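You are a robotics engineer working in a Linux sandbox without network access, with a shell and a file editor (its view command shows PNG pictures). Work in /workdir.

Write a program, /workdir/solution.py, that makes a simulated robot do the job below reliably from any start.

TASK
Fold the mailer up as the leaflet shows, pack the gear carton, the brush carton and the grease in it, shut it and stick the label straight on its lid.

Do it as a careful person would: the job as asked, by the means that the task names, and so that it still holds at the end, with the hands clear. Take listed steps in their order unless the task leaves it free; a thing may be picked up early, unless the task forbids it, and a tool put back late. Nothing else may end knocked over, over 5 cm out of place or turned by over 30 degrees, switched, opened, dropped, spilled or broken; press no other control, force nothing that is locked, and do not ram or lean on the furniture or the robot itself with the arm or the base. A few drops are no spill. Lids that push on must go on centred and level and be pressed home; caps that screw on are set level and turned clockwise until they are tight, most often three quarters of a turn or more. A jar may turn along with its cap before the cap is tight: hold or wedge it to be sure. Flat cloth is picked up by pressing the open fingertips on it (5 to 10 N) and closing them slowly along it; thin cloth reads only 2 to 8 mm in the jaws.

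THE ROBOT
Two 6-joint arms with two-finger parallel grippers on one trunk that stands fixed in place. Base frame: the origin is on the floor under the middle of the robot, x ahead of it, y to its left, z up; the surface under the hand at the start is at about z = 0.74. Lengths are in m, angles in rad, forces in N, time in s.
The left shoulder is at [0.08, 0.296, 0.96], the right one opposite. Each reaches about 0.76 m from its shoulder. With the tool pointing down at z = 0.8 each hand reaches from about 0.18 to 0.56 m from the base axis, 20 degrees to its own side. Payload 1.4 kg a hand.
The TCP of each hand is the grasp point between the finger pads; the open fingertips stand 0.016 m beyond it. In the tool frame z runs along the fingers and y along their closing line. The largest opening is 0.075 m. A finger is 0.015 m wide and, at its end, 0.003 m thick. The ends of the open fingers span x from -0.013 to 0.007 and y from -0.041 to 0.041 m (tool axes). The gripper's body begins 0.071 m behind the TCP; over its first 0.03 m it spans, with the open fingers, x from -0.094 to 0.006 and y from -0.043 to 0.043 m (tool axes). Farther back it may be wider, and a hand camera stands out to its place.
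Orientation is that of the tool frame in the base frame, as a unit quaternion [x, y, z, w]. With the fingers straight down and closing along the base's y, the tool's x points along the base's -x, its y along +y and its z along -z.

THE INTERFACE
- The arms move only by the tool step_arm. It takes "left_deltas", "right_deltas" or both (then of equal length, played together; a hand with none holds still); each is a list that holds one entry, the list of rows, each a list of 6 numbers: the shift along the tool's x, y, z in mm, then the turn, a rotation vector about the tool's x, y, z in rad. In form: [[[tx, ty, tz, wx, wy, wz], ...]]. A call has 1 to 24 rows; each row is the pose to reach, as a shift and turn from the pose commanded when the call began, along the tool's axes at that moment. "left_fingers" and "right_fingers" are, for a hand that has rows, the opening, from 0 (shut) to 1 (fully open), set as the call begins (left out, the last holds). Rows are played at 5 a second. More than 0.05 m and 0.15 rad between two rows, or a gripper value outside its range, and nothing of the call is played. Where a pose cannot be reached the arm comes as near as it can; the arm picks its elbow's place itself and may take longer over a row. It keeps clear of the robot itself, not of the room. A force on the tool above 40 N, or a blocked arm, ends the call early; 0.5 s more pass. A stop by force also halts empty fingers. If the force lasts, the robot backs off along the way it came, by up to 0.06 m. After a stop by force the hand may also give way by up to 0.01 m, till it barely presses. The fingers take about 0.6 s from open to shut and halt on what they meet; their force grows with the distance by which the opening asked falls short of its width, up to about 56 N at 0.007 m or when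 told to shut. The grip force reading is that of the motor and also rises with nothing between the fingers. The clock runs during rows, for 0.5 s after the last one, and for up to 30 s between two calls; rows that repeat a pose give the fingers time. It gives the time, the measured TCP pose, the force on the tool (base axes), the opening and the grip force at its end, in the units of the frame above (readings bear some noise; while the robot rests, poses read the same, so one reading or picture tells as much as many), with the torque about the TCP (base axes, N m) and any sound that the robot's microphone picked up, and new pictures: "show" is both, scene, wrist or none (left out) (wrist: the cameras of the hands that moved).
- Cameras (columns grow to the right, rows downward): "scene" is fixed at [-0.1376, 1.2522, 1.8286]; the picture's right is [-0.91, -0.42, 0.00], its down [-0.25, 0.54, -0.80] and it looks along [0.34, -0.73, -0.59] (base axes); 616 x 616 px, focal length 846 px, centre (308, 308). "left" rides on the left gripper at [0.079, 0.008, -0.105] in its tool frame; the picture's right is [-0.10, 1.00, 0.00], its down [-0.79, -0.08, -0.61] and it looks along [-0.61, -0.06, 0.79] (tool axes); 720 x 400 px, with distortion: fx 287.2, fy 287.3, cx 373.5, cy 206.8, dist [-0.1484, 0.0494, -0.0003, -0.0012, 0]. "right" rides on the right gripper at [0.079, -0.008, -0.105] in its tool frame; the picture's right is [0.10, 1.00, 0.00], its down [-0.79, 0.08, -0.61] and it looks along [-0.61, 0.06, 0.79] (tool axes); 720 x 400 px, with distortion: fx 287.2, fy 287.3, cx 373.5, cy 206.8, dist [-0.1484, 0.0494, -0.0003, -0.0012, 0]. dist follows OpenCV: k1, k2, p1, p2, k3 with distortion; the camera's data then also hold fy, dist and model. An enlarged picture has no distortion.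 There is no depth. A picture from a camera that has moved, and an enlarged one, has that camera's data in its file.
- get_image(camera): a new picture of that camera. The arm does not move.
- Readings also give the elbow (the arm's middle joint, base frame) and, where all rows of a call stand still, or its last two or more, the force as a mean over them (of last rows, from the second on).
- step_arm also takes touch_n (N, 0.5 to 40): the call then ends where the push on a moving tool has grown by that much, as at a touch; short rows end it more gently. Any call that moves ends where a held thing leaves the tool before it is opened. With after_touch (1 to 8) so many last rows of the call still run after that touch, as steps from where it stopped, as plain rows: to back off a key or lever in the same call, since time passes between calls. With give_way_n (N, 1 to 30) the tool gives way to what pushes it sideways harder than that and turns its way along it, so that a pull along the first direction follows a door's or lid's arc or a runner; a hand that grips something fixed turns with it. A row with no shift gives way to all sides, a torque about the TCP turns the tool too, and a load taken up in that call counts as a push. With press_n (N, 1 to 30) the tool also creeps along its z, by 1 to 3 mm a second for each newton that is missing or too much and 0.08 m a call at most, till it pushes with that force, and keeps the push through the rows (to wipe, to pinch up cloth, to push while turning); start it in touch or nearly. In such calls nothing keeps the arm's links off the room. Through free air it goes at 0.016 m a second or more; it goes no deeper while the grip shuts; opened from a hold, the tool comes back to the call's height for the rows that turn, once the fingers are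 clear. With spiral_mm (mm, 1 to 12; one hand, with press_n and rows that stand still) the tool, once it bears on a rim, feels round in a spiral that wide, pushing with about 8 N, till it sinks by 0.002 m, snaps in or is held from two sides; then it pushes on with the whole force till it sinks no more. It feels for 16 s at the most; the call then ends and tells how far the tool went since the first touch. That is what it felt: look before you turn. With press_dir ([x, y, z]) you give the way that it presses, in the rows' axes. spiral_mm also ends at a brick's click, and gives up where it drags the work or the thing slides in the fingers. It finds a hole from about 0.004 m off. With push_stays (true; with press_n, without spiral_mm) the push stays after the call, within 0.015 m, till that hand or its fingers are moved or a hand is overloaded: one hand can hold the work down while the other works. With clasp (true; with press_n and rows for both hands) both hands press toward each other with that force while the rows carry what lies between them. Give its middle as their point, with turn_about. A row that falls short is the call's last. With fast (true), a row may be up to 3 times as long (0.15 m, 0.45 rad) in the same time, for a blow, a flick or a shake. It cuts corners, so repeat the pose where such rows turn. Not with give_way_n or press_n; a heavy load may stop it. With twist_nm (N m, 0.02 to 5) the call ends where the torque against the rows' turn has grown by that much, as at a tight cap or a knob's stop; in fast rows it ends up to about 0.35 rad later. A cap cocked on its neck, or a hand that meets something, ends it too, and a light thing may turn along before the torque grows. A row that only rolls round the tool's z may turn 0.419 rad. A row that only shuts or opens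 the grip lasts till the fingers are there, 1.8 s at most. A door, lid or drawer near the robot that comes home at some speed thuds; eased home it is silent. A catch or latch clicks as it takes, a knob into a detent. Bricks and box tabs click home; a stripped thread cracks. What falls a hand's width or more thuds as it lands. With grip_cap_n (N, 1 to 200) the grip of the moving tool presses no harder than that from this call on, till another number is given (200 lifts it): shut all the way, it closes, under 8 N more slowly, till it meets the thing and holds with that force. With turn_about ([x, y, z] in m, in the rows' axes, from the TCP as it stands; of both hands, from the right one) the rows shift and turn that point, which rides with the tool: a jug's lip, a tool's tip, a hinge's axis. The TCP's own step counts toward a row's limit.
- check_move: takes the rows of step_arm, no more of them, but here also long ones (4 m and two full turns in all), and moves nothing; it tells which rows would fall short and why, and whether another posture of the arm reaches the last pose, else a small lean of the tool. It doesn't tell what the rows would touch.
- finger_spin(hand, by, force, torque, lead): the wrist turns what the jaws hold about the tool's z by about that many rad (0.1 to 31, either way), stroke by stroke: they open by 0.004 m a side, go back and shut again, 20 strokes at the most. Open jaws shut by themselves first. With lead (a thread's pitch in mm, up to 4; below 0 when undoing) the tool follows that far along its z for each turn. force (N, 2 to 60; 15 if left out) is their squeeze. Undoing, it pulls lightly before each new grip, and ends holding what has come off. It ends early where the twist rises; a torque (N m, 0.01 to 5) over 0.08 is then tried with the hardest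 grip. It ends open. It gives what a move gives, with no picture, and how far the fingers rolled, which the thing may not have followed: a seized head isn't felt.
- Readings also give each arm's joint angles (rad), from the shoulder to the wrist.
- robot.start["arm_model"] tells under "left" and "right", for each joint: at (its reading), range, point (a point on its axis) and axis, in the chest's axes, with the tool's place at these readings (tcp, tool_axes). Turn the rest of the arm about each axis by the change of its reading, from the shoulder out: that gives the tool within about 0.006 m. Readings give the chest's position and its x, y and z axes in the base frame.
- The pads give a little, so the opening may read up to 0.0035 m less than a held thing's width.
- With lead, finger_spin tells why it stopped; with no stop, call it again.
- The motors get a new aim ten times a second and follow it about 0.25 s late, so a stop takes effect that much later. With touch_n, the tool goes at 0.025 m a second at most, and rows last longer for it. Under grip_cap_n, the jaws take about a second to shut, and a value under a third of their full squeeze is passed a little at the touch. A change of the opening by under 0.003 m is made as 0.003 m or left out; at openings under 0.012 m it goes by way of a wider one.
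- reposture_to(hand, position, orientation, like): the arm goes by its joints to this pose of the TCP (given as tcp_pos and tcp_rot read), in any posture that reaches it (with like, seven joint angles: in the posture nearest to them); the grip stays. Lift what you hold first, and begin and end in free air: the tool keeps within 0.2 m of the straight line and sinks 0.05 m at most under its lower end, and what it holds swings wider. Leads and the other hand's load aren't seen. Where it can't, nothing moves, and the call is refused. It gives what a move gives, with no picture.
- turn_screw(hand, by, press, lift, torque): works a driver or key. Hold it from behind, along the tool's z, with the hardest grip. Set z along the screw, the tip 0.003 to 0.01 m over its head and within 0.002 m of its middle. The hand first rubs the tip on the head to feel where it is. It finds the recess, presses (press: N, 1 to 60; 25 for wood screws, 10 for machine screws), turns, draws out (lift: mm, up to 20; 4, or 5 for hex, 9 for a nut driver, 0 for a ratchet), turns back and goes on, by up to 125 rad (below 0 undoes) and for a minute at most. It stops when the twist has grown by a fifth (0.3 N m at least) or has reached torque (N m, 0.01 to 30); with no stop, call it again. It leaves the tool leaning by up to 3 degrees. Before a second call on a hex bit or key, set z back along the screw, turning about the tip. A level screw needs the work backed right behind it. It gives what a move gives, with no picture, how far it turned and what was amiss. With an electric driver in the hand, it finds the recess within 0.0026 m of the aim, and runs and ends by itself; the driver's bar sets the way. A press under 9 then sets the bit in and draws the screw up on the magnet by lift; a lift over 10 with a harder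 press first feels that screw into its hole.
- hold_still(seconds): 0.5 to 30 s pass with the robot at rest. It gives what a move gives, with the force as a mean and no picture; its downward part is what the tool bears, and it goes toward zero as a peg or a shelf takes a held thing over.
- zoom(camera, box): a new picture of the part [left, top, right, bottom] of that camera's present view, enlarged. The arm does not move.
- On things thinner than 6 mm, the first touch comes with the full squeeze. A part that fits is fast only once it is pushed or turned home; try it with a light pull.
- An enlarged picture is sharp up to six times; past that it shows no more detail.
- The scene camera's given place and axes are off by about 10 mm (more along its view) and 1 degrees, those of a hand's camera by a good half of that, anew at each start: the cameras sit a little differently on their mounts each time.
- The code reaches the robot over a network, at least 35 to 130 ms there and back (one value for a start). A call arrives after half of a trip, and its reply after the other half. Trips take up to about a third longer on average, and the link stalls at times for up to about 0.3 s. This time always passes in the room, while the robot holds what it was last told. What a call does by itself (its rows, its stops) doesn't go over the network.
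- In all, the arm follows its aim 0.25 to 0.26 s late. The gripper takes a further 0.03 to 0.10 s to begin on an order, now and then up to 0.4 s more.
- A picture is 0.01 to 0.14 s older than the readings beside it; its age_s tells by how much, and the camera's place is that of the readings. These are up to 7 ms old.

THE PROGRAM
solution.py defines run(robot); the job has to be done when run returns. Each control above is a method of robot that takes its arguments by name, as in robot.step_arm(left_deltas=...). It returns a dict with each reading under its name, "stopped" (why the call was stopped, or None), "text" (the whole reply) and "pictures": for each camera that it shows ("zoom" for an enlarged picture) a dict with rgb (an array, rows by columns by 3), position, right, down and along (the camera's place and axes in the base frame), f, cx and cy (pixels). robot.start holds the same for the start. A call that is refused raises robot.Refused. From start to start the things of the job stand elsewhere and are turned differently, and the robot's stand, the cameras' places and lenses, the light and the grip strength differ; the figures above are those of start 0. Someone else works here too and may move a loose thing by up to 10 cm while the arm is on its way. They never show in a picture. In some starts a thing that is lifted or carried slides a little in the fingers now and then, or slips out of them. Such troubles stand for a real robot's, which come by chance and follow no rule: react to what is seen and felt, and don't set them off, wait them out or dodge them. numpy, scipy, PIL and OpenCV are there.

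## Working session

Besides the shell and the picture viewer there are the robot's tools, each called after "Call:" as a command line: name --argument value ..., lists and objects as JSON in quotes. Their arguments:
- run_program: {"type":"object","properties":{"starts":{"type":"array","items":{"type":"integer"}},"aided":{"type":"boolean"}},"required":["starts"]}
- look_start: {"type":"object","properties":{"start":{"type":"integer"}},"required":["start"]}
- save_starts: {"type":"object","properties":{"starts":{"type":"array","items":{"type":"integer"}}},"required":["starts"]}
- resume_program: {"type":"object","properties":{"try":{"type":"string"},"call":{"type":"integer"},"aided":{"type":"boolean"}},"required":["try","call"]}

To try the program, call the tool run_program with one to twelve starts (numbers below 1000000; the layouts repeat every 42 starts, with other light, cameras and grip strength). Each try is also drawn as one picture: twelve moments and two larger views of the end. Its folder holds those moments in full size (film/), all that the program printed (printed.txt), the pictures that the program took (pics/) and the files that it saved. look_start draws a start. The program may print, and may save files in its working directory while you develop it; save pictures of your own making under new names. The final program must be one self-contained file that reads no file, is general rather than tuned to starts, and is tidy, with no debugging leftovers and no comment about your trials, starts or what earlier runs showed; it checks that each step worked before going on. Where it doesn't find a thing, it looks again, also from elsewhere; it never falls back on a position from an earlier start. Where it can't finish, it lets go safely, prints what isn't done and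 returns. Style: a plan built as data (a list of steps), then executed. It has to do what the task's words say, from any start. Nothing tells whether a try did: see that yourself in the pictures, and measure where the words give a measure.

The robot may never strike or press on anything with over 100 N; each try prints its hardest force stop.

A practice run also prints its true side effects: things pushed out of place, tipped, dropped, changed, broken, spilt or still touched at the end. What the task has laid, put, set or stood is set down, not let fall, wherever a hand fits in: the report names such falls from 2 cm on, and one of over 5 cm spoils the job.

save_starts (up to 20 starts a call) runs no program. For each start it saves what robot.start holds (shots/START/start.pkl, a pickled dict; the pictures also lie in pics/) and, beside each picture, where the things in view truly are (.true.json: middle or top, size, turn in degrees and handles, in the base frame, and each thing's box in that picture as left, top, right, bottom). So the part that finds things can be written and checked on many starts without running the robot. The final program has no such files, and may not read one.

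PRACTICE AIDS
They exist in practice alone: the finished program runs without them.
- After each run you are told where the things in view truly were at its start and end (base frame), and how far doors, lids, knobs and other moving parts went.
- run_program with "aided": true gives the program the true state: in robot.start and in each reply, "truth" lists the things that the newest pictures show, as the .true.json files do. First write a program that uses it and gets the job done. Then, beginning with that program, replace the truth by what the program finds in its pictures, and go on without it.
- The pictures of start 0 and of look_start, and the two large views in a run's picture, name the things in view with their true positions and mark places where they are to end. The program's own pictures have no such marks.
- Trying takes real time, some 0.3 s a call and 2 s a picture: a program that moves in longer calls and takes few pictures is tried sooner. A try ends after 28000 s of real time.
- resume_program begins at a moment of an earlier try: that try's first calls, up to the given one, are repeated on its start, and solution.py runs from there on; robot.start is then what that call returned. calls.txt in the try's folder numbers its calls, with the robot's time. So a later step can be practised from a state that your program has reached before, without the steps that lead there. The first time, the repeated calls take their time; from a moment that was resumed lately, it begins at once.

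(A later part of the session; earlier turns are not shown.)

```bash
cd /workdir; cat src/d_arm.py
```

```text
# ---------------------------------------------------------------- the arms and their errors
# The motors' readings miss the real hand by millimetres and degrees. Each arm gets a model of that:
# joint offsets, sag, small shifts of each joint's axis and of the camera, fitted to pictures of the blank.

TIP = pose([-0.001, 0, 0.016])
DEG = np.pi / 180
ERROR_MEAN = np.r_[np.zeros(6), np.array([0, 0.03, 0.015, 0.28, 0.46, 0]) * DEG,
                   0, 0, -0.002, 0, -0.85 * DEG, 0, np.zeros(36)]
ERROR_SPREAD = np.r_[0.01, 0.01, 0.012, 0.06, 0.035, 0.045, np.array([1e-3, 0.02, 0.02, 0.06, 0.08, 1e-3]) * DEG,
                     0.014, 0.005, 0.003, 0.004, 0.005, 0.01,
                     np.ravel([[shift * MM] * 3 + [6e-4] * 3 for shift in (0.3, 1.8, 2.2, 0.5, 0.6)]),
                     [0.0045] * 3, [0.004] * 3]
PLAY = np.array([0, 0, 0, 0.1, 0.07, 0]) * DEG
STIFFNESS = np.array([80.0, 80, 80, 10, 10, 10])
FRICTION = np.array([0.13, 0.23, 0.18, 0.1, 0.25, 0.18]) * DEG
NO_PUSH = np.zeros(3)


class Failed(Exception):
    """A step did not work out."""


class Hopeless(Failed):
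    """A step did not work out, and another try would do no good."""


class Arm:
    def __init__(self, name, start):
        self.name = name
        self.side = 1 if name == "left" else -1
        chest = pose(start["chest position"], turn(rotvec(np.array(start["chest axes"]).T)))
        self.chain = Chain(start["arm_model"][name], chest)
        self.real = Chain(start["arm_model"][name], chest)
        self.linkage, self.read_linkage = Linkage(self.chain), Linkage(self.chain)
        self.take_reading(start)
        self.mount = inverse(self.read) @ View(start["pictures"][name]).frame
        self.set_errors(ERROR_MEAN.copy())
        self.resync()
        self.rests = np.inf

    def take_reading(self, reply):
        rotation = Rotation.from_quat(reply[self.name + "_tcp_rot"]).as_matrix()
        self.read = pose(reply[self.name + "_tcp_pos"], rotation)
        self.q = self.chain.solve(self.read, np.array(reply[self.name + "_joint angles"])[self.chain.used])[0]
        self.width = reply[self.name + "_gripper_width"]

    def resync(self):
        """Take the present pose for the commanded one."""
        self.q_command, self.lead = self.q, np.zeros(6)
        self.orders = self.read, self.q, self.q, self.lead, self.tip, NO_PUSH

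    def trim(self):
        """A stop leaves the commanded pose in doubt. It is taken to be the mean of what the rests in free air have shown since."""
        self.rests += 1
        shift = (self.q - self.q_aim) / self.rests
        self.q_aim, self.q_command = self.q_aim + shift, self.q_command + shift
        self.aim, self.command = self.tip_at(self.q_aim), self.chain.forward(self.q_command)[0]

    @property
    def orders(self):
        return self.command, self.q_command, self.q_aim, self.lead, self.aim, self.push

    @orders.setter
    def orders(self, orders):
        self.command, self.q_command, self.q_aim, self.lead, self.aim, self.push = orders

    def set_errors(self, errors):
        self.errors = errors
        frame = np.eye(4)
        for k, (point, axis) in enumerate(zip(self.chain.point, self.chain.axis)):
            frame = frame @ pose(point) @ nudge(errors[12 + 6 * k:18 + 6 * k]) @ pose(-point)
            self.real.point[k], self.real.axis[k] = apply(frame, point), frame[:3, :3] @ axis
            if k == 0:
                self.linkage.stray = frame
            frame = frame @ hinge(point, axis, errors[k])
        self.real.tool = frame @ self.chain.tool @ TIP
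        self.camera = inverse(TIP) @ self.mount @ nudge(errors[-6:])

    def weight_torques(self, q):
        tool, points, axes = self.chain.forward(q)
        centres = [(points[k] + points[k + 1]) / 2 for k in (1, 2, 3)] + [points[5], apply(tool, [-0.04, 0, -0.1])]
        torques = np.zeros(6)
        for k, (centre, mass) in enumerate(zip(centres, (1.2, 1.0, 0.45, 0.4, 0.7)), 2):
            lever = centre - points[:k]
            torques[:k] -= 9.81 * mass * (axes[:k, 0] * lever[:, 1] - axes[:k, 1] * lever[:, 0])
        return torques

    def sag(self, q):
        torques = self.weight_torques(q)
        return self.errors[6:12] * torques + PLAY * np.tanh(torques / 0.05)

    def tip_at(self, q):
        """Real pose of the fingertips' middle for these joint readings."""
        return self.real.forward(q + self.sag(q))[0]

    @property
    def strain(self):
        """The joints' torques against what the hand touches."""
        return STIFFNESS * (self.q_command - self.lead - self.q)

    @property
    def tip(self):
        return self.tip_at(self.q - self.errors[6:12] * self.strain)

    @property
    def posture(self):
        """The real joint angles."""
        return self.q + self.errors[:6] + self.sag(self.q)

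    def levers(self, q):
        """Joint torques for each newton at the fingertips."""
        tool, points, axes = self.chain.forward(q)
        return np.cross(axes, apply(tool, TIP[:3, 3]) - points)

    @property
    def force(self):
        """The force with which the fingertips push, from the joints' give."""
        weights = 1 / (STIFFNESS * FRICTION.clip(0.2 * DEG))
        return np.linalg.lstsq(self.levers(self.q) * weights[:, None], self.strain * weights, rcond=None)[0]

    def joints_for(self, tip, near):
        """Joint readings that bring the real fingertips to this pose, and their margin to the joints' ends."""
        q, margin = self.real.solve(tip, near)
        return q - self.sag(q), margin

    def within_reach(self, tip):
        """A fingertip pose near this one that keeps the joints off their ends."""
        return self.tip_at(self.joints_for(tip, self.q_aim)[0].clip(self.chain.low + 0.09, self.chain.high - 0.09))

    def order(self, q, push):
        """The next orders, the tool pose to command first, leading the joints by their friction and by their give under the push."""
        self.lead = np.clip(self.lead + 2 * (q - self.q_aim), -FRICTION, FRICTION)
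        self.q_aim, self.aim, self.push = q, self.tip_at(q), push
        self.q_command = q + self.lead + (1 / STIFFNESS + self.errors[6:12]) * (self.levers(q) @ push)
        self.command = self.chain.forward(self.q_command)[0]
        return self.orders

    def camera_model(self, q):
        """The real camera pose, with its derivatives (in its own axes) by the errors and by the joints."""
        tip, points, axes = self.real.forward(q + self.sag(q))
        frame = tip @ self.camera
        back, lever = frame[:3, :3].T, frame[:3, 3] - points
        joints = np.vstack([back @ np.cross(axes, lever).T, back @ axes.T])
        columns = [joints, joints * self.weight_torques(q)]
        link = np.eye(3)
        for k in range(6):
            columns.append(np.block([[back @ link, back @ np.cross(link.T, lever[k]).T],
                                     [np.zeros((3, 3)), back @ link]]))
            link = turn(axes[k] * (q[k] - self.chain.at[k] + self.errors[k])) @ link
        return frame, np.hstack(columns + [np.eye(6)]), joints


class Survey:
    """Fits both arms' errors, the scene camera's pose and the blank's places to all sightings of the flat blank."""

    def __init__(self, arms, scene_frame):
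        self.arms, self.given = arms, scene_frame
        self.scene_error = np.zeros(6)
        self.places, self.sightings = [], []

    @property
    def scene(self):
        return self.given @ nudge(self.scene_error)

    def blank(self, index=-1):
        return flat_pose(*self.places[index], BENCH + CARD / 2)

    def new_place(self, frame):
        self.places.append(np.r_[frame[:2, 3], heading(frame)])

    def add(self, camera, in_box, covariance):
        q = self.arms[camera].q.copy() if camera in HANDS else None
        self.sightings.append((camera, q, len(self.places) - 1, in_box, covariance))

    def solve(self, rounds=3):
        n = len(ERROR_MEAN)
        slots = {"left": slice(0, n), "right": slice(n, 2 * n), "scene": slice(2 * n, 2 * n + 6)}
        spread = np.r_[ERROR_SPREAD, ERROR_SPREAD, [0.01] * 3, [0.012] * 3, np.ones(3 * len(self.places))]
        for _ in range(rounds):
            x = np.r_[self.arms["left"].errors, self.arms["right"].errors, self.scene_error, np.ravel(self.places)]
            normal = np.diag(spread ** -2)
            pull = normal @ (np.r_[ERROR_MEAN, ERROR_MEAN, np.zeros(6), np.ravel(self.places)] - x)
            for camera, q, place, in_box, covariance in self.sightings:
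                jacobian = np.zeros((6, len(x)))
                noise = covariance + np.diag([3e-4] * 3 + [6e-4] * 3) ** 2
                if camera == "scene":
                    frame, jacobian[:, slots[camera]] = self.scene, np.eye(6)
                else:
                    frame, jacobian[:, slots[camera]], joints = self.arms[camera].camera_model(q)
                    noise = noise + (joints * (np.array([1.6, 0.4, 0.1, 0.7, 0.4, 0.3]) * 1e-3) ** 2) @ joints.T
                blank, back = self.blank(place), frame[:3, :3].T
                first = 2 * n + 6 + 3 * place
                jacobian[:3, first:first + 2] = -back[:, :2]
                jacobian[:, first + 2] = -np.r_[back @ np.cross(UP, frame[:3, 3] - blank[:3, 3]), back @ UP]
                error = twist(inverse(frame) @ blank @ in_box)
                weight = np.linalg.inv(noise)
                if len(self.sightings) > 8 and np.linalg.norm(error[:3]) < 0.015:
                    weight /= 1 + error @ weight @ error / 40
                normal += jacobian.T @ weight @ jacobian
                pull += jacobian.T @ weight @ error
            x += np.linalg.solve(normal, pull)
            for name in HANDS:
                self.arms[name].set_errors(x[slots[name]])
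            self.scene_error, self.places = x[slots["scene"]], list(x[2 * n + 6:].reshape(-1, 3))
        self.covariance = np.linalg.inv(normal)
        for arm in self.arms.values():
            arm.aim = arm.tip_at(arm.q_aim)


def tool_axes(facing, lean=0.0, towards=0.0):
    """Fingers down with the camera looking to the heading facing, then the tips leant out to a heading (degrees)."""
    upright = turn(UP * facing * DEG) @ np.diag([-1.0, 1.0, -1.0])
    return turn(np.array([np.sin(towards * DEG), -np.cos(towards * DEG), 0]) * lean * DEG) @ upright


def waypoints(path):
    """A path as a list of (pose, push)."""
    return [point if isinstance(point, tuple) else (point, NO_PUSH)
            for point in (path if isinstance(path, list) else [path])]


class Rig:
    """The robot, driven by real fingertip poses."""

    def __init__(self, robot):
        self.robot = robot
        self.arms = {name: Arm(name, robot.start) for name in HANDS}
        self.reply, self.clicks = robot.start, 0

    def note(self, reply):
        self.reply = reply
        self.clicks += reply["text"].count("click")
        for arm in self.arms.values():
            arm.take_reading(reply)
        return reply

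    def look(self, camera):
        return View(self.robot.get_image(camera=camera)["pictures"][camera])

    def zoom(self, camera, box):
        return View(self.robot.zoom(camera=camera, box=[int(v) for v in box])["pictures"]["zoom"])

    def rows(self, paths, pace):
        """Each hand's joints and push, row by row, with a pause at sharp corners, which the arms would cut."""
        paths = {name: waypoints(path) for name, path in paths.items()}
        last = {name: (self.arms[name].aim, self.arms[name].push) for name in paths}
        joints = {name: self.arms[name].q_aim for name in paths}
        rows, speeds = [], {name: np.zeros(3) for name in paths}
        for k in range(max(len(path) for path in paths.values())):
            goal = {name: path[min(k, len(path) - 1)] for name, path in paths.items()}
            count = 1
            for name in paths:
                step = twist(inverse(last[name][0]) @ goal[name][0])
                needs = (np.linalg.norm(step[:3]) / pace, np.linalg.norm(step[3:]) / min(0.11, 10 * pace),
                         np.linalg.norm(goal[name][1] - last[name][1]) / 2.5)
                count = max(count, int(np.ceil(max(needs) - 0.05)))
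            before, speeds = speeds, {name: (goal[name][0] - last[name][0])[:3, 3] / count for name in paths}
            if any(np.linalg.norm(old) > 0.011 and old @ new < 0.7 * np.linalg.norm(old) * np.linalg.norm(new)
                   for old, new in zip(before.values(), speeds.values())):
                rows.append(rows[-1])
            for share in np.arange(1, count + 1) / count:
                row = {}
                for name in paths:
                    (a, push_a), (b, push_b) = last[name], goal[name]
                    joints[name], margin = self.arms[name].joints_for(blend(a, b, share), joints[name])
                    if margin < 0.03:
                        raise Failed(f"the {name} hand can't reach {np.round(b[:3, 3], 3)}")
                    row[name] = joints[name], push_a + share * (push_b - push_a)
                rows.append(row)
            last = goal
        return rows

    def move(self, paths, pace=0.03, fingers=None, rest=1, carrying=False, **options):
        """Follow lists of fingertip poses, each with a push if need be, at pace metres a row.
        Card that brushes both fingers passes for a held thing; unless carrying, its leaving stops nothing."""
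        rows, brushes = self.rows(paths, pace), 4
        rows += [rows[-1]] * rest
        for name, width in (fingers or {}).items():
            options[name + "_fingers"] = float(np.clip(width / 0.075, 0, 1))
        while rows:
            size = int(np.ceil(len(rows) / np.ceil(len(rows) / 24)))
            orders = {name: [self.arms[name].orders] + [self.arms[name].order(*row[name]) for row in rows[:size]] for name in paths}
            for name, (first, *others) in orders.items():
                deltas = [twist(inverse(first[0]) @ order[0]) for order in others]
                options[name + "_deltas"] = [np.round(np.array(deltas) / [MM, MM, MM, 1, 1, 1], 5).tolist()]
            reply = self.note(self.robot.step_arm(**options))
            stop, short = reply["stopped"], dict(re.findall(r"(\w+) hand out of reach.*?row (\d+)", reply["text"]))
            for name in HANDS if stop else paths if short else ():
                self.arms[name].rests = 0
            if short and not stop:
                for name in paths:
                    self.arms[name].orders = orders[name][min(map(int, short.values())) - (name in short)]
                if any(np.abs(self.arms[name].q_aim - q).max() > 0.02 for name, (q, _) in rows[-1].items()):
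                    raise Failed(f"the {min(short)} hand fell short of its path")
                break
            if stop:
                idle = {name: (arm.aim, arm.push) for name, arm in self.arms.items() if name not in paths}
                for arm in self.arms.values():
                    arm.resync()
                row = re.search(r"row (\d+)", stop)
                if carrying or not row or "left the tool" not in stop or not brushes:
                    raise Failed(stop)
                size, brushes = max(int(row.group(1)) - 1, 0), brushes - 1
                goal = {name: (self.arms[name].tip_at(q), push) for name, (q, push) in rows[size].items()}
                self.move({**goal, **idle}, 0.02, rest=0)
            rows = rows[size:]
        return reply

    def wait(self, seconds):
        self.note(self.robot.hold_still(seconds=seconds))

    def settle(self, name, target, push):
        """Bring a hand onto the target in spite of the joints' friction: along its push, if it has one."""
        arm = self.arms[name]
        for _ in range(3):
            miss = (target - arm.tip)[:3, 3]
            if push.any():
                miss = unit(push) * np.clip(miss @ unit(push), -0.006, 0.006)
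            if np.linalg.norm(miss) < 0.8 * MM:
                break
            self.move({name: (pose(arm.aim[:3, 3] + miss, target[:3, :3]), push)}, 0.007)
```

```bash
cd /workdir; cat src/m_job.py src/j_pilot.py
```

```text
# ---------------------------------------------------------------- the robot at work

def apart(a, b):
    """How far two poses on the bench differ, a turn counting as its sweep at 0.15 m."""
    return max(np.linalg.norm((a - b)[:2, 3]), 0.15 * abs(wrap(heading(a) - heading(b))))


Cargo = namedtuple("Cargo", "name grasp origin")
BENCH_GRID = np.mgrid[0.22:0.73:0.04, -0.5:0.53:0.04, BENCH:BENCH + 1].reshape(3, -1).T
PATCH = np.vstack([_disc(diameter, 0)[::4] for diameter in (35, 80, 140)])
BOX_INSIDE = np.mgrid[-80:81:4, -48:49:4, 16:17].reshape(3, -1).T * MM


class Job:
    """What the robot knows of the bench, and its means to look and to act."""

    def __init__(self, robot):
        self.rig = Rig(robot)
        self.scene_view = View(robot.start["pictures"]["scene"])
        self.survey = Survey(self.rig.arms, self.scene_view.frame)
        self.room = Room(self.rig.arms)
        self.pilot = Pilot(self.rig, self.room, self.scene_view.frame[:3, 3])
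        self.berths, self.grip, self.anchor, self.cargo, self.fumbled = {}, None, None, None, None
        self.locked, self.packed, self.packing_cast = set(), set(), None

    # ---- looking

    def camera_pose(self, camera):
        return self.survey.scene if camera == "scene" else self.rig.arms[camera].tip @ self.rig.arms[camera].camera

    def look(self, camera):
        view = self.rig.look(camera)
        view.frame, view.camera = self.camera_pose(camera), camera
        return view

    def zoom(self, points):
        """An enlarged scene picture of these points."""
        side = self.scene_view.rgb.shape[0]
        pixels = np.nan_to_num(self.scene_view.project(points, self.survey.scene))
        half = np.clip(np.ptp(pixels, axis=0).max() / 2 + 12, side / 10, side / 2 - 1)
        middle = np.clip((pixels.min(0) + pixels.max(0)) / 2, half, side - half)
        view = self.rig.zoom("scene", np.r_[middle - half, middle + half])
        view.frame, view.camera = self.survey.scene @ inverse(self.survey.given) @ view.frame, "scene"
        return view

    def look_at(self, name, points, nearest=0.22, farthest=0.36, tried=()):
        self.fly(name, self.pilot.vantage(name, points, nearest, farthest, tried), 0.0, rest=2)
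        return self.look(name)

    def card_points(self, creases=()):
        """Points on the mailer, more of them on what these creases swing."""
        frames = panel_frames(self.room.angles)
        return np.vstack([apply(self.room.box @ frames[name], CARD_POINTS[name][::24 if name in creases else 90])
                          for name in PANELS])

    def sightings(self, *views):
        balls = np.vstack([self.pilot.bulk(name)[0] for name in HANDS]).astype(float)
        return [Sighting(view, balls, 2.5 if view.camera in self.holders else 1.0) for view in views]

    def measure(self, sightings, creases=()):
        """Fit the mailer to some pictures, searching all round if it has been moved; returns the fit if it is sound."""
        room, back, score = self.room, self.room.angles["back"], attrgetter("score")
        fit = MailerFit(sightings, room.box, room.angles, creases, self.locked)
        if creases:
            as_expected = MailerFit(sightings, room.box, room.angles, (), self.locked)
            fit = as_expected if as_expected.score > fit.score + 12 else fit
        if not fit.sound:
            sightings = sightings + self.sightings(self.look("scene"))
            fit = max([fit] + [MailerFit(sightings, box, room.angles, creases, self.locked)
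                               for box in likely_places(sightings, room.box, room.angles)], key=score)
        if not fit.sound and 15 < back < 50:
            fit = max([MailerFit(sightings, room.box, {**room.angles, "back": back + more}, rocked=True) for more in (-4, 0, 4)], key=score)
        if fit.sound:
            room.box, room.angles = fit.flat, {**fit.angles, **lid_angles(fit.angles["lid"])}
            return fit

    def lock(self, angles):
        """From now on these creases are known to stay at these angles."""
        self.locked |= set(angles)
        self.room.angles = {**self.room.angles, **angles}

    def inspect(self, name, creases=()):
        """Measure the mailer, and above all these creases, with a free hand's camera and the others.
        What doesn't show well is looked at again from elsewhere."""
        sightings, eyes, unseen, fit = [], [], creases, None
        for _ in range(3):
            points = self.card_points(unseen)
            view = self.look_at(name, points, tried=eyes)
            eyes.append(view.frame[:3, 3])
            sightings = sightings[:1] * bool(fit) + self.sightings(view, self.zoom(points), *map(self.look, self.holders))
            fit = self.measure(sightings, creases)
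            unseen = fit.unseen(creases) if fit else creases
            if fit and (not unseen or len(eyes) > 1):
                break
        if not fit:
            raise Failed("the mailer can't be made out")

    def notice(self, name, view):
        """Look for an item or the label in a picture, near its last place first."""
        kind, room = KINDS[name], self.room
        last = room.place_of(name)
        place = None if last is None else spot(view, kind, last[:2, 3] - 0.06, last[:2, 3] + 0.06)
        if place is None:
            place = spot(view, kind, (0.18, -0.6), (0.78, 0.6))
        if place is None:
            return False
        if name == "label":
            place = place @ flat_pose(0, 0, np.pi * (place[0, 1] < 0))
            room.label = place @ pose([0, -LABEL_LENGTH / 2, kind.size[2]])
            room.feeder = Thing(place @ pose([0, 0.0425, 0]), (0.12, 0.118, 0.075))
        else:
            turned = 0.0 if last is None else heading(last) - heading(place)
            turned = turned if kind.ring is not None else np.pi * round(turned / np.pi)
            room.items[name] = Thing(place @ flat_pose(0, 0, turned), kind.size)
        return True

    def find(self, name):
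        """Search for an item or the label: at its last place, from the scene camera, then wherever it may have been missed."""
        known, grid, eyes = self.room.place_of(name), BENCH_GRID + UP * KINDS[name].size[2], []
        odds = np.where(grid[:, 1] * self.rig.arms[LABELLER if name == "label" else PACKER].side > 0, 1.0, 0.2)

        def from_hand(place):
            view = self.look_at(HANDS[int(place[1] < 0)], place + PATCH, 0.25, 0.42, eyes[-1:])
            eyes.append(view.frame[:3, 3])
            whole = in_wrist_view(view.frame[None], (grid[:, None] + _disc(90, 0)[::8]).reshape(-1, 3)).reshape(-1, 4).all(1)
            odds[whole & (np.linalg.norm(grid - eyes[-1], axis=1) < 0.45)] *= 0.1
            return view

        def from_scene():
            for hand in HANDS:
                self.park(hand)
            self.rig.wait(0.5)
            return self.look("scene")

        def likeliest():
            near = np.linalg.norm(grid[:, None] - grid, axis=2) < 0.1
            best = (near @ odds).argmax()
            odds[near[best]] *= 0.5
            return from_hand(grid[best])

        for look in ([partial(from_hand, known[:3, 3])] * 2 if known is not None else []) + [from_scene] + [likeliest] * 16:
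            with suppress(Failed):
                if self.notice(name, look()):
                    return
        raise Failed(f"the {name} is nowhere to be seen")

    # ---- moving

    @property
    def holders(self):
        return [self.grip.cast.hand(role) for role in self.grip.hold.roles] if self.grip else []

    def park(self, name):
        if name not in self.berths:
            self.berths[name] = self.pilot.berth(name)
        if np.abs(self.rig.arms[name].aim - self.berths[name]).max() > 0.05:
            self.pilot.fly(name, self.berths[name], 0.0, rest=0)

    def make_way(self, name, tips):
        """Park the other hand if it is idle and in the way of these poses."""
        other = other_hand(name)
        q = self.rig.arms[name].linkage.joints(np.array(tips))
        if other not in self.holders and (ball_gaps(self.pilot.bulk(name, q, 0.04), self.pilot.bulk(other)) < 0.03).any():
            self.park(other)

    def fly(self, name, goal, width=None, rest=0):
        self.make_way(name, [blend(self.rig.arms[name].aim, goal, 0.5), goal])
        self.pilot.fly(name, goal, width, rest)

    def play(self, moves, frame=None):
        """Play moves given in a frame: the box's unless told otherwise, and for a hand that holds on, its anchor."""
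        frame, clicks = self.room.box if frame is None else frame, self.rig.clicks
        frames = {name: self.anchor if name in self.holders and self.grip.hold is not BACKSTOP else frame for name in HANDS}
        movers = [name for name in HANDS if any(name in move.paths for move in moves)]
        if len(movers) == 1:
            self.make_way(movers[0], [frames[movers[0]] @ tip for move in moves for tip, _ in move.paths[movers[0]]])
        arrived = set(self.holders)
        for move in moves:
            if move.clicks and self.rig.clicks >= clicks + move.clicks:
                continue
            paths = {name: [(frames[name] @ tip, frames[name][:3, :3] @ push) for tip, push in path]
                     for name, path in move.paths.items()}
            for name in [name for name in paths if name not in arrived]:
                arrived.add(name)
                if not self.rig.arms[name].rests or np.abs(self.rig.arms[name].aim - paths[name][0][0]).max() > 0.05:
                    self.pilot.fly(name, paths[name][0][0], move.fingers.get(name))
            self.rig.move(paths, move.pace, move.fingers, **move.options)
            self.room.angles = {**self.room.angles, **move.card}
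            for name, path in paths.items():
                self.verify(name, move, *path[-1])
                if move.taps:
                    frames[name] = self.room.box = self.feel(name, path[-1][0], move.taps) @ frames[name]
            if move.dwell:
                self.rig.wait(move.dwell)

    def verify(self, name, move, tip, push):
        arm = self.rig.arms[name]
        if move.exact and name not in self.holders:
            self.rig.settle(name, tip, push)
        if move.firm and name not in self.holders and np.linalg.norm((arm.aim - arm.tip)[:3, 3]) > 0.012:
            raise Failed(f"the {name} hand slid off")
        if move.free and (arm.tip - arm.aim)[2, 3] > 0.008:
            raise Failed(f"the {name} hand came down on something")
        if move.span and not move.span[0] < arm.width < move.span[1]:
            raise Failed(f"the {name} hand has no proper grip")

    def feel(self, name, over, offsets):
        """Tap the card at these offsets ahead of a pose till the fingertips sink into slots; returns the shift to there."""
        arm, heights = self.rig.arms[name], []
        for offset in offsets:
            shift = pose(-unit(over[:3, 0] * [1, 1, 0]) * offset * MM)
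            down = raised(shift @ over, -3)
            self.rig.move({name: [shift @ over, shift @ over, down, (down, press(4))]}, 0.005, rest=2)
            heights.append(arm.tip[2, 3])
            if heights[-1] < np.median(heights[:-1] or heights) - 1 * MM:
                return shift
            self.rig.move({name: [down, shift @ over]}, 0.005, rest=0)
        raise Failed(f"the {name} hand doesn't find the slots")

    def approach(self, name, moves):
        """Go to where a hand's moves begin and look at the mailer from there, since someone may have moved it."""
        first = next(move for move in moves if name in move.paths)
        for _ in range(3):
            seen = self.room.box
            self.fly(name, seen @ first.paths[name][0][0], 0.0, rest=2)
            if not self.measure(self.sightings(self.look(name), self.zoom(self.card_points()))):
                self.inspect(name)
            if apart(seen, self.room.box) < 0.015:
                break

    def take(self, grip):
        if grip == self.grip:
            return
        self.leave()
        if grip.hold:
            cast, hold = grip
            self.approach(cast.hand(HOLDER), cast.moves(hold.take(cast.angles(self.room.angles))))
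            self.play(cast.moves(hold.take(cast.angles(self.room.angles))))
            self.grip, self.anchor = grip, self.room.box

    def leave(self):
        if self.grip:
            self.play(self.grip.cast.moves(self.grip.hold.leave(self.grip.cast.angles(self.room.angles))))
            self.grip = None

    def carry(self, leg):
        """Take the mailer along a leg of its route, and correct what it then is off by."""
        cast, hold = leg.grip
        self.take(leg.grip)
        if WORKER not in hold.roles:
            self.park(cast.worker)
        for boxes in (leg.boxes[1:], leg.boxes[-1:]):
            mirror = MIRROR if cast.side < 0 else np.eye(4)
            shifts = [inverse(self.anchor) @ box @ inverse(self.room.box) @ self.anchor for box in boxes]
            self.play(cast.moves([hold.carry([mirror @ shift @ mirror for shift in shifts])]))
            self.anchor, self.room.box = self.anchor @ shifts[-1], boxes[-1]
            self.play(cast.moves(hold.take(self.room.angles)[-1:]))
            if WORKER in hold.roles:
                self.leave()
            self.inspect(cast.worker)
            if self.grip is None or apart(self.room.box, boxes[-1]) < 0.006:
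                break

    def pick_up(self, name, choose):
        """Hover over an item till it is seen to lie still, then lift it. Choose gives a grasp and what goes with it."""
        for _ in range(4):
            grasp, rest = choose()
            planned, cast = self.room.items[name].frame, Cast(grasp.hand, 1)
            self.play(cast.moves([hover_move(grasp.tip, grasp.width)]), planned @ grasp.skew)
            if not self.notice(name, self.look(grasp.hand)):
                self.find(name)
            elif apart(planned, self.room.items[name].frame) < 0.02:
                place, self.fumbled = self.room.items[name].frame @ grasp.skew, name
                self.play(cast.moves(pick_moves(grasp.tip, grasp.width)), place)
                self.pilot.loads[grasp.hand], self.cargo, self.fumbled = ITEM_LOAD, Cargo(name, grasp, place), None
                del self.room.items[name]
                return rest
        raise Failed(f"the {name} doesn't lie where it was seen")

    def unload(self):
        self.pilot.loads[self.cargo.grasp.hand], self.cargo = NO_LOAD, None

    def put_on_bench(self, place):
        name, grasp, _ = self.cargo
        self.play(Cast(grasp.hand, 1).moves(put_moves(grasp.tip, grasp.width, 35)), place)
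        self.unload()
        self.room.items[name] = Thing(place, KINDS[name].size)

    def set_aside(self, name, box, angles, sweeps):
        self.leave()
        self.put_on_bench(self.pick_up(name, partial(side_place, self.room, name, box, angles, sweeps)))

    def locate(self, name):
        """Find out where an item that has left the hand has got to: into the box, or else onto the bench."""
        inside, eyes = apply(self.room.box, BOX_INSIDE), []
        for _ in range(2 if len(self.locked) >= 2 * len(LOCKED) else 0):
            view = self.look_at(min(HANDS, key=self.pilot.distance_to_box), inside[::23], 0.2, 0.3, eyes)
            eyes.append(view.frame[:3, 3])
            if KINDS[name].shows(view.colours(view.project(inside)[None])).sum() > 18:
                self.packed.add(name)
                return
        self.find(name)
        if (np.abs(apply(inverse(self.room.box), self.room.items[name].frame[:3, 3])) < BOX_INSIDE.max(0))[:2].all() and eyes:
            self.packed.add(name)
            del self.room.items[name]

    # ---- after a setback

    def lift_clear(self, name):
        """Take the load off a hand that is near something, open it unless it carries, and lift it."""
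        arm = self.rig.arms[name]
        if self.pilot.gaps(name, arm.posture[None], arm.width)[0] < 0.02:
            width = min(arm.width + 0.018, 0.075) if arm.width > 0.0005 else 0.0
            with suppress(Failed):
                self.rig.move({name: arm.tip}, fingers={} if len(self.pilot.loads[name]) else {name: width}, grip_cap_n=200, rest=2)
            way = UP if len(self.pilot.loads[name]) else unit(UP - arm.aim[:3, 2])
            for _ in range(3):
                with suppress(Failed):
                    self.rig.move({name: arm.within_reach(pose(0.025 * way) @ arm.aim)}, 0.013, rest=0)

    def let_go(self):
        """Free both hands: the mailer is set down, and an item that is still in the fingers goes back to its place."""
        if self.cargo:
            arm = self.rig.arms[self.cargo.grasp.hand]
            if arm.width < self.cargo.grasp.width + 0.004:
                self.rig.move({arm.name: arm.aim}, fingers={arm.name: 0.0}, grip_cap_n=18, rest=6)
            if not 0.012 < arm.width < self.cargo.grasp.width + 0.004:
                self.unload()
        holder = self.grip.cast.hand(HOLDER) if self.grip and WORKER not in self.grip.hold.roles else None
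        for name in HANDS:
            if name != holder:
                self.lift_clear(name)
        if holder:
            held = self.rig.arms[holder].aim @ inverse(self.grip.cast.tip(self.grip.hold.tip))
            if held[2, 2] > 0.98 and apart(held, self.anchor) > 0.02:
                self.anchor = self.room.box = flat_pose(*held[:2, 3], heading(held), self.anchor[2, 3])
            try:
                self.leave()
            except Failed:
                self.lift_clear(holder)
        self.grip = None
        if self.cargo:
            self.put_on_bench(self.cargo.origin)

    def take_stock(self, creases):
        """Look the mailer over, and find any item that has gone astray."""
        self.inspect(min((name for name in HANDS if not len(self.pilot.loads[name])), key=self.pilot.distance_to_box), creases)
        if self.fumbled:
            self.find(self.fumbled)
            self.fumbled = None
        for name in ITEMS:
            if name not in self.room.items and name not in self.packed:
                self.locate(name)


# ---------------------------------------------------------------- through free air

ROOMY = 0.035
JOINT_WEIGHTS = np.array([1.0, 1.0, 0.8, 0.6, 0.6, 0.5])
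NO_LOAD = np.zeros((0, 4))
ITEM_LOAD = np.array([(x, y, -5, 14) for x in (-12, 12) for y in (-16, 16)]) * MM
LABEL_LOAD = np.array([(x, 0, z, 14) for x in (-16, 16) for z in (10, 35, 58)]) * MM


def in_wrist_view(cameras, points):
    """For each pose of a hand's camera, which points it sees past its own fingers."""
    local = (points - cameras[:, None, :3, 3]) @ cameras[:, :3, :3]
    x, y = np.moveaxis(local[..., :2] / np.maximum(local[..., 2:], 1e-3), -1, 0)
    return (np.abs(x) < 1.25) & (y > -0.68) & (y < 0.55) & (np.abs(x) > 0.6 * y + 0.03)


class Pilot:
    """Takes the hands from place to place, clear of the room and of each other."""

    def __init__(self, rig, room, scene_eye):
        self.rig, self.room, self.scene_eye = rig, room, scene_eye
        self.loads, self.ceiling = {name: NO_LOAD for name in HANDS}, BENCH
        self.random = np.random.default_rng(0)

    def bulk(self, name, q=None, width=0.0):
        arm = self.rig.arms[name]
        q, width = (arm.posture[None], arm.width) if q is None else (q, width)
        return arm.linkage.balls(q, np.vstack([hand_balls(width), self.loads[name]]), whole=True)

    def gaps(self, name, q, width=0.0):
        """The least gap to anything in each of these postures."""
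        balls = self.bulk(name, q, width)
        lower, upper = balls[:, :-len(UPPER_ARM)], balls[:, -len(UPPER_ARM):]
        over_shoulder = np.linalg.norm(lower[:, ARM_BALLS - 1, :2] - self.rig.arms[name].linkage.foot, axis=1) - 0.08
        return np.min([least_gaps(self.room.blocks + self.room.loose_blocks, lower[:, 2:]),
                       (lower[..., 2] - lower[..., 3]).min(1) - self.ceiling, over_shoulder,
                       ball_gaps(lower[:, 3:], self.bulk(other_hand(name))) - 0.012, ball_gaps(lower[:, ARM_BALLS:], upper)], 0)

    @staticmethod
    def along(corners, count):
        """Postures at even steps along each of these broken lines."""
        shares = np.linspace(0, corners.shape[1] - 1, count)
        k = np.minimum(shares.astype(int), corners.shape[1] - 2)
        return corners[:, k] + (shares - k)[:, None] * (corners[:, k + 1] - corners[:, k])

    def way(self, name, first, last, width):
        """Corners of a clear and short way between two postures."""
        arm = self.rig.arms[name]
        ends = self.gaps(name, np.array([first, last]), width)
        low = np.min([arm.linkage.low + arm.errors[:6] + [0.15, 0.15, 0.15, 0.15, 0.35, 0.15], first, last], 0)
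        high = np.max([arm.linkage.high + arm.errors[:6] - [0.15, 0.15, 0.15, 0.15, 0.35, 0.15], first, last], 0)

        def rate(ways):
            q = self.along(ways, 37)
            gaps = self.gaps(name, q.reshape(-1, 6), width).reshape(len(ways), -1)
            steps = np.linalg.norm(np.diff(q, axis=1) * JOINT_WEIGHTS, axis=2)
            gone = np.c_[np.zeros(len(ways)), steps.cumsum(1)]
            wanted = np.minimum(ROOMY, np.minimum(ends[0] + 0.12 * gone, ends[1] + 0.12 * (gone[:, -1:] - gone)))
            short = np.maximum(wanted - gaps, 0)[:, 1:] / 0.008
            safe = (gaps > np.minimum(0.003, ends.min() - 0.003)).all(1)
            return gone[:, -1] + (short ** 2 * steps).sum(1) + 5 * ~safe, short.max(1), safe

        ways = np.linspace(first, last, 4)[None]
        for attempt in range(16):
            costs, short, safe = rate(ways)
            k = costs.argmin()
            if safe[k] and (short[k] < (0.6 if attempt < 2 else 1.2) or attempt > 4):
                return ways[k]
            ways = np.repeat(ways[k][None], 48, 0)
            spread = self.random.choice([0.05, 0.12, 0.25, 0.5], (47, 1, 1)) / JOINT_WEIGHTS
            ways[1:, 1:3] += spread * (self.random.normal(size=(47, 1, 6)) + self.random.normal(size=(47, 2, 6))) / 2
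            if attempt == 0:
                for row, rise in enumerate((40, 80, 130, 180), 1):
                    ways[row, 1:3] = arm.linkage.joints(raised(arm.linkage.tips(np.array([first, last])), rise))
            ways = np.where(np.isnan(ways), ways[0], ways).clip(low, high)
        raise Failed(f"the {name} hand finds no free way")

    def path(self, name, goal, width):
        """Fingertip poses, a row apart, that lead to the goal."""
        arm = self.rig.arms[name]
        last = arm.linkage.joints(goal[None])[0]
        if not np.isfinite(last).all():
            raise Failed(f"the {name} hand can't reach {np.round(goal[:3, 3], 3)}")
        first = arm.linkage.joints(arm.aim[None])[0]
        first = first if np.abs(first - arm.posture).max() < 0.3 else arm.posture
        if np.abs(last - first).max() < 0.12:
            return [goal]
        q = self.along(self.way(name, first, last, width)[None], 151)[0]
        tips = arm.linkage.tips(q)
        steps = np.array([twist(inverse(a) @ b) for a, b in zip(tips, tips[1:])])
        rows = np.max([np.linalg.norm(steps[:, :3], axis=1) / 0.034, np.linalg.norm(steps[:, 3:], axis=1) / 0.098,
                       np.abs(np.diff(q, axis=0)).max(1) / 0.14], 0).cumsum()
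        marks = np.linspace(0, rows[-1], int(np.ceil(rows[-1])) + 1)[1:-1]
        return [tips[k] for k in np.searchsorted(rows, marks) + 1] + [goal]

    def fly(self, name, goal, width=None, rest=1):
        """Open fingers that are near something get clear of it before they shut."""
        arm, carrying = self.rig.arms[name], len(self.loads[name]) > 0
        fingers = {} if carrying or width is None else {name: width}
        path, rest = self.path(name, goal, max(arm.width, width or 0.0)), rest if arm.rests else 2
        if fingers and width < arm.width - 0.01 and len(path) > 3 and self.gaps(name, arm.posture[None], arm.width)[0] < 0.008:
            self.rig.move({name: path[:3]}, 0.04, rest=0)
            path = path[3:]
        self.rig.move({name: path}, 0.04, fingers, rest, carrying)
        if rest > 1:
            arm.trim()

    def hiding(self, name, q, points):
        """The share of these points that the arm hides from the scene camera in each posture."""
        return balls_hide(self.bulk(name, q), np.tile(self.scene_eye, (len(q), 1)), points).mean(1)

    def effort(self, name, q):
        return np.linalg.norm((q - self.rig.arms[name].posture) * JOINT_WEIGHTS, axis=1)

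    def distance_to_box(self, name):
        return np.linalg.norm((self.rig.arms[name].tip - self.room.box)[:3, 3])

    def usable(self, name, tips, gap, most):
        """Some of these poses that the hand can take with this gap to everything, and their postures."""
        q, margin = self.room.postures(name, tips)
        keep = np.flatnonzero(margin > 0.012)[:4 * most]
        keep = keep[self.gaps(name, q[keep]) > gap][:most] if len(keep) else keep
        return tips[keep], q[keep]

    def outlooks(self, name, target, nearest, farthest, most=150):
        """Poses from which the hand's camera looks at a place from all round."""
        count = 3000
        azimuth, roll = self.random.uniform(-np.pi, np.pi, (2, count))
        slant = np.arccos(self.random.uniform(0.55, 1, count))
        axes = turns(2, azimuth) @ turns(1, np.pi - slant) @ turns(2, roll)
        cameras = np.tile(np.eye(4), (count, 1, 1))
        cameras[:, :3, 3] = target - axes[:, :, 2] * self.random.uniform(nearest, farthest, (count, 1))
        cameras[:, :3, :3] = axes @ turns(0, -self.random.uniform(0.2, 0.4, count))
        arm = self.rig.arms[name]
        return self.usable(name, np.concatenate([arm.aim[None], cameras @ inverse(arm.camera)]), 0.028, most)

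    def vantage(self, name, points, nearest, farthest, tried=()):
        """The pose from which the hand's camera sees these points best, while the scene camera sees them too.
        It keeps away from the places that the camera has tried."""
        tips, q = self.outlooks(name, points.mean(0), nearest, farthest)
        if not len(tips):
            raise Failed(f"the {name} hand finds no place to look from")
        cameras = tips @ self.rig.arms[name].camera
        eyes = cameras[:, :3, 3]
        seen = in_wrist_view(cameras, points) & ~balls_hide(self.bulk(other_hand(name)), eyes, points)
        if self.room.box is not None:
            stack = self.room.box @ panel_stack(self.room.angles)
            seen &= np.array([card_hits(stack, eye, points)[1] > -3 * MM for eye in eyes])
        worth = seen.mean(1) - 0.35 * self.hiding(name, q, points) - 0.07 * self.effort(name, q) \
            - 0.6 * np.linalg.norm(eyes - points.mean(0), axis=1) \
            - sum(5 * (0.14 - np.linalg.norm(eyes - eye, axis=1)).clip(0) for eye in tried)
        best = np.argsort(-worth)[:16]
        direct = self.along(np.stack([np.tile(self.rig.arms[name].posture, (len(best), 1)), q[best]], 1), 10)
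        gaps = self.gaps(name, direct.reshape(-1, 6)).reshape(len(best), -1)
        return tips[best[(worth[best] - 8 * (np.minimum(gaps[:, 0], 0.02) - gaps.min(1)).clip(0, 0.04)).argmax()]]

    def berth(self, name):
        """A pose out at the arm's own side that leaves the scene camera its view of the bench."""
        side = self.rig.arms[name].side
        tips = np.array([pose([0.06 + reach * np.cos(swing * DEG), side * (0.3 + reach * np.sin(swing * DEG)), height],
                              tool_axes(side * swing, lean, side * swing))
                         for swing in (55, 70, 85) for reach in (0.22, 0.3, 0.38) for height in (0.9, 0.96) for lean in (0, 25)])
        tips, q = self.usable(name, tips, 0.03, len(tips))
        bench = np.array([(x, y, BENCH + 0.04) for x in np.linspace(0.26, 0.6, 8) for y in np.linspace(-0.35, 0.4, 16)])
        return tips[(self.hiding(name, q, bench) + 0.02 * np.abs(q[:, 0] - LEVEL[0])).argmin()]
```

```bash
cd /workdir; sed -n 285,380p runs/092_start123/log.txt | cut -c1-260; grep -c trim runs/092_*/log.txt
```

```text
   measure [448, 449, 450] [388 -62 26] moved[-0.2 -3.3 0.5] 0.7s sc 97 ag 0.68 err[-0.5 1.8 0.2] 
     . 451 R [55 -57 36] m[-3 3 1] F[-0 0 0] w2.6  box[0.7 -1.4 -0.3]
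     . 452 R [55 -57 36] m[-3 3 2] F[-0 0 0] w27.5  box[0.9 -1.4 -0.4]
     . 453 R [55 -54 116] m[-3 1 1] F[-0 -0 0] w27.5  box[1.0 -1.3 -0.6]
  do gear carton  L-1 - try 0 453
     . 457 L [-421 163 75] m[-0 0 1] F[-0 -0 1] w75.0  box[0.9 -1.4 -0.4]
   notice gear carton 458 [353 389 -114] [1.3 -1.6 -179.4]
     . 459 L [-422 162 42] m[0 1 -0] F[-0 0 -1] w75.0  box[0.9 -1.4 -0.4]
     . 460 L [-422 162 6] m[0 1 0] F[-0 0 -0] w75.0  box[0.9 -1.4 -0.4]
     . 461 L [-422 162 6] m[1 1 1] F[0 -0 1] w55.6  box[0.9 -1.4 -0.4]
     . 462 L [-422 162 40] m[0 2 1] F[0 -0 1] w55.6  box[0.9 -1.4 -0.4]
   !! 465 stopped in row 9 (left hand): the held thing left the tool; the commanded pose is now the 
!!!! Setback at 'pack the three items': stopped in row 9 (left hand): the held thing left the tool; the commanded pose is now the measured one
  let go 465
   trim left 0 [2 6 -2 2 5 5]
   measure [469, 470] [386 -63 25] moved[0.7 -2.1 -0.6] 0.1s sc 150 ag 0.75 err[-0.1 -0.6 -0.3] 
   trim left 1 [2 -3 3 -1 -2 -4]
   trim left 2 [1 -6 9 -9 1 3]
   notice gear carton 479 [454 376 -145] [1.5 -1.2 -179.9]
   located gear carton False [-372 246 9] 0
  do gear carton  L-1 - try 0 479
     . 481 L [-369 247 78] m[-1 -1 -1] F[-0 0 -1] w75.0  box[0.1 0.6 0.3]
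   notice gear carton 482 [453 376 -146] [1.3 -1.6 179.6]
     . 483 L [-367 246 42] m[-3 -1 -1] F[-0 0 -1] w75.0  box[0.1 0.6 0.3]
     . 484 L [-369 246 7] m[-1 -0 -1] F[-0 0 -0] w75.0  box[0.1 0.6 0.3]
     . 485 L [-369 244 5] m[-1 1 2] F[-0 0 1] w55.6  box[0.1 0.6 0.3]
     . 486 L [-370 245 40] m[-0 1 2] F[-0 0 0] w55.6  box[0.1 0.6 0.3]
   measure [489, 490] [388 -62 25] moved[-0.1 1.8 0.3] 0.1s sc 60 ag 0.72 err[-0.3 1.1 0.2] 
     . 491 L [49 -5 24] m[0 1 0] F[0 0 -0] w55.6  box[0.3 -1.1 -0.2]
     . 492 L [46 -6 9] m[3 2 -0] F[1 0 -2] w55.6  box[0.3 -1.1 -0.2]
     . 493 L [49 -4 9] m[-0 0 -0] F[0 -0 -0] w63.6 ri=99 box[0.3 -2.3 0.2]
     . 494 L [49 -3 80] m[-0 -1 1] F[0 -0 0] w63.6  box[0.3 -2.3 0.2]
   located gear carton True [49 -7 12] 0
  do brush carton  L-1 - try 0 497
     . 500 L [-304 292 77] m[-0 -1 -0] F[0 -0 -0] w75.0  box[0.5 -2.3 0.7]
   notice brush carton 501 [521 337 -92] [0.2 0.7 0.1]
     . 502 L [-304 291 42] m[-0 1 -1] F[-0 -0 -0] w75.0  box[0.5 -2.3 0.7]
     . 503 L [-305 291 7] m[1 0 -1] F[0 0 -0] w75.0  box[0.5 -2.3 0.7]
     . 504 L [-304 291 5] m[0 1 1] F[-0 -0 0] w49.5  box[0.5 -2.3 0.7]
     . 505 L [-305 291 39] m[1 0 2] F[0 -0 1] w49.5  box[0.5 -2.3 0.7]
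   !! 506 stopped in row 4 (left hand): the held thing left the tool; the commanded pose is now the 
!!!! Setback at 'pack the three items': stopped in row 4 (left hand): the held thing left the tool; the commanded pose is now the measured one
  let go 506
   trim left 0 [3 -0 0 -2 5 2]
   measure [509, 510] [386 -64 25] moved[0.5 -1.8 0.1] 0.1s sc 159 ag 0.81 err[0.2 0.6 -0.4] 
   trim left 1 [-2 -5 -0 5 -5 2]
   trim left 2 [2 -1 1 1 0 -4]
   notice brush carton 519 [540 303 -93] [1.4 0.8 0.1]
   located brush carton False [-263 301 8] 0
   route 13.3s from [386 -64 25]
        pack the three items           L-1 - [406 -44 48] 26 ['R+1 WallPinch 4']
        turn in the lid's right wing   R+1 TuckPinch [366 36 10] 23 ['R+1 WallPinch 6']
        turn in the lid's left wing    L-1 TuckPinch [366 36 10] 23 
  take R+1 WallPinch 519
   measure [522, 523] [386 -64 25] moved[-0.1 -0.3 0.1] 0.1s sc 118 ag 0.76 err[0.1 0.3 -0.3] 
     . 524 L [-53 -57 67] m[1 1 0] F[-0 0 0] w32.0  box[-0.1 -0.3 0.3]
     . 525 L [-53 -57 37] m[1 0 0] F[0 0 -0] w32.0  box[-0.1 -0.3 0.3]
     . 526 L [-53 -57 36] m[1 0 1] F[-0 -0 1] w2.6  box[-0.2 -1.1 0.2]
     . 527 L [-52 -56 36] m[0 -1 1] F[-0 -0 -7] w2.6  box[-0.2 -1.1 0.2]
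  carry to [406 -44 48] 527
     . 528 L [-38 -47 37] m[3 2 0] F[0 0 -1] w2.6  box[-10.1 22.3 22.1]
     . 529 L [-55 -57 37] m[3 0 0] F[0 0 -8] w2.6  box[-2.4 -4.0 -0.3]
   trim right 0 [1 1 -5 2 -0 6]
   measure [531, 532, 533] [403 -44 48] moved[-2.5 -2.5 -0.1] 0.2s sc 113 ag 0.74 err[-0.3 1.2 -0.1] 
     . 534 L [-52 -55 36] m[3 0 1] F[0 0 0] w2.6  box[0.5 -1.1 0.2]
     . 535 L [-52 -54 36] m[3 -0 1] F[-0 0 0] w27.5  box[0.3 -0.9 0.1]
     . 536 L [-49 -54 116] m[-0 -0 1] F[-0 0 0] w27.5  box[0.3 -0.7 0.2]
  do brush carton  L-1 - try 0 536
     . 540 L [-132 349 77] m[1 0 -0] F[0 0 -0] w75.0  box[0.4 -0.8 0.1]
   notice brush carton 541 [541 304 -93] [0.9 -0.1 0.1]
     . 542 L [-132 350 40] m[0 0 1] F[0 0 0] w75.0  box[0.4 -0.8 0.1]
     . 543 L [-133 349 6] m[1 1 -0] F[0 0 -0] w75.0  box[0.4 -0.8 0.1]
     . 544 L [-132 348 3] m[0 2 3] F[-0 -0 1] w49.6  box[0.4 -0.8 0.1]
     . 545 L [-132 348 37] m[0 2 4] F[-0 -0 2] w49.6  box[0.4 -0.8 0.1]
   measure [549, 550] [403 -44 48] moved[0.5 0.4 0.2] 0.1s sc 56 ag 0.74 err[0.2 1.3 0.1] 
     . 551 L [-0 -4 22] m[1 -0 2] F[-0 -0 1] w49.6  box[-0.2 -1.3 -0.1]
     . 552 L [-3 -4 7] m[4 0 2] F[-0 -0 -0] w49.6  box[-0.2 -1.3 -0.1]
     . 553 L [-1 -4 8] m[2 0 1] F[-0 -0 0] w57.6  box[-0.2 -1.3 -0.1]
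     . 554 L [0 -3 79] m[1 -1 2] F[-0 -0 0] w57.6  box[-0.2 -1.3 -0.1]
   located brush carton True [-2 -5 11] 0
  do grease  L-1 - try 0 556
     . 559 L [-263 451 72] m[1 1 4] F[-0 -0 1] w74.3  box[0.4 -1.3 -0.1]
   notice grease 560 [512 467 95] [-1.8 2.0 -124.4]
     . 561 L [-261 450 39] m[-1 2 2] F[-0 -0 1] w74.3  box[0.4 -1.3 -0.1]
     . 562 L [-262 451 6] m[-0 1 0] F[-0 0 0] w74.3  box[0.4 -1.3 -0.1]
     . 563 L [-262 449 3] m[1 3 3] F[-0 -0 1] w41.0  box[0.4 -1.3 -0.1]
     . 564 L [-262 450 39] m[-0 2 3] F[-0 -0 1] w41.0  box[0.4 -1.3 -0.1]
   measure [567, 568] [403 -43 48] moved[-0.2 0.1 0.0] 0.2s sc 75 ag 0.73 err[-0.0 1.5 0.2] 
     . 569 L [-49 -4 23] m[0 0 1] F[0 0 -0] w41.0  box[0.0 -1.5 -0.2]
     . 570 L [-54 -5 7] m[5 1 2] F[0 -0 -1] w41.0  box[0.0 -1.5 -0.2]
     . 571 L [-51 -4 7] m[2 -0 2] F[-0 -0 1] w50.0  box[0.0 -1.5 -0.2]
     . 572 L [-50 -3 79] m[1 -1 2] F[-0 -0 1] w50.0  box[0.0 -1.5 -0.2]
   located grease True [-51 -4 12] 0
## turn in the lid's right wing | call 574 t 1284 pics 143 cpu 134 real 1962
  take R+1 WallPinch 574
   measure [576, 577] [404 -44 48] moved[0.4 -0.2 -0.0] 0.2s sc 86 ag 0.70 err[0.3 1.3 0.2] 
runs/092_start101/log.txt:16
runs/092_start121/log.txt:14
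runs/092_start123/log.txt:22
runs/092_start47/log.txt:33
runs/092_start52/log.txt:19
runs/092_start56/log.txt:11
runs/092_start65/log.txt:29
runs/092_start72/log.txt:18
runs/092_start80/log.txt:13
runs/092_start87/log.txt:17
runs/092_start93/log.txt:18
runs/092_start96/log.txt:21
```

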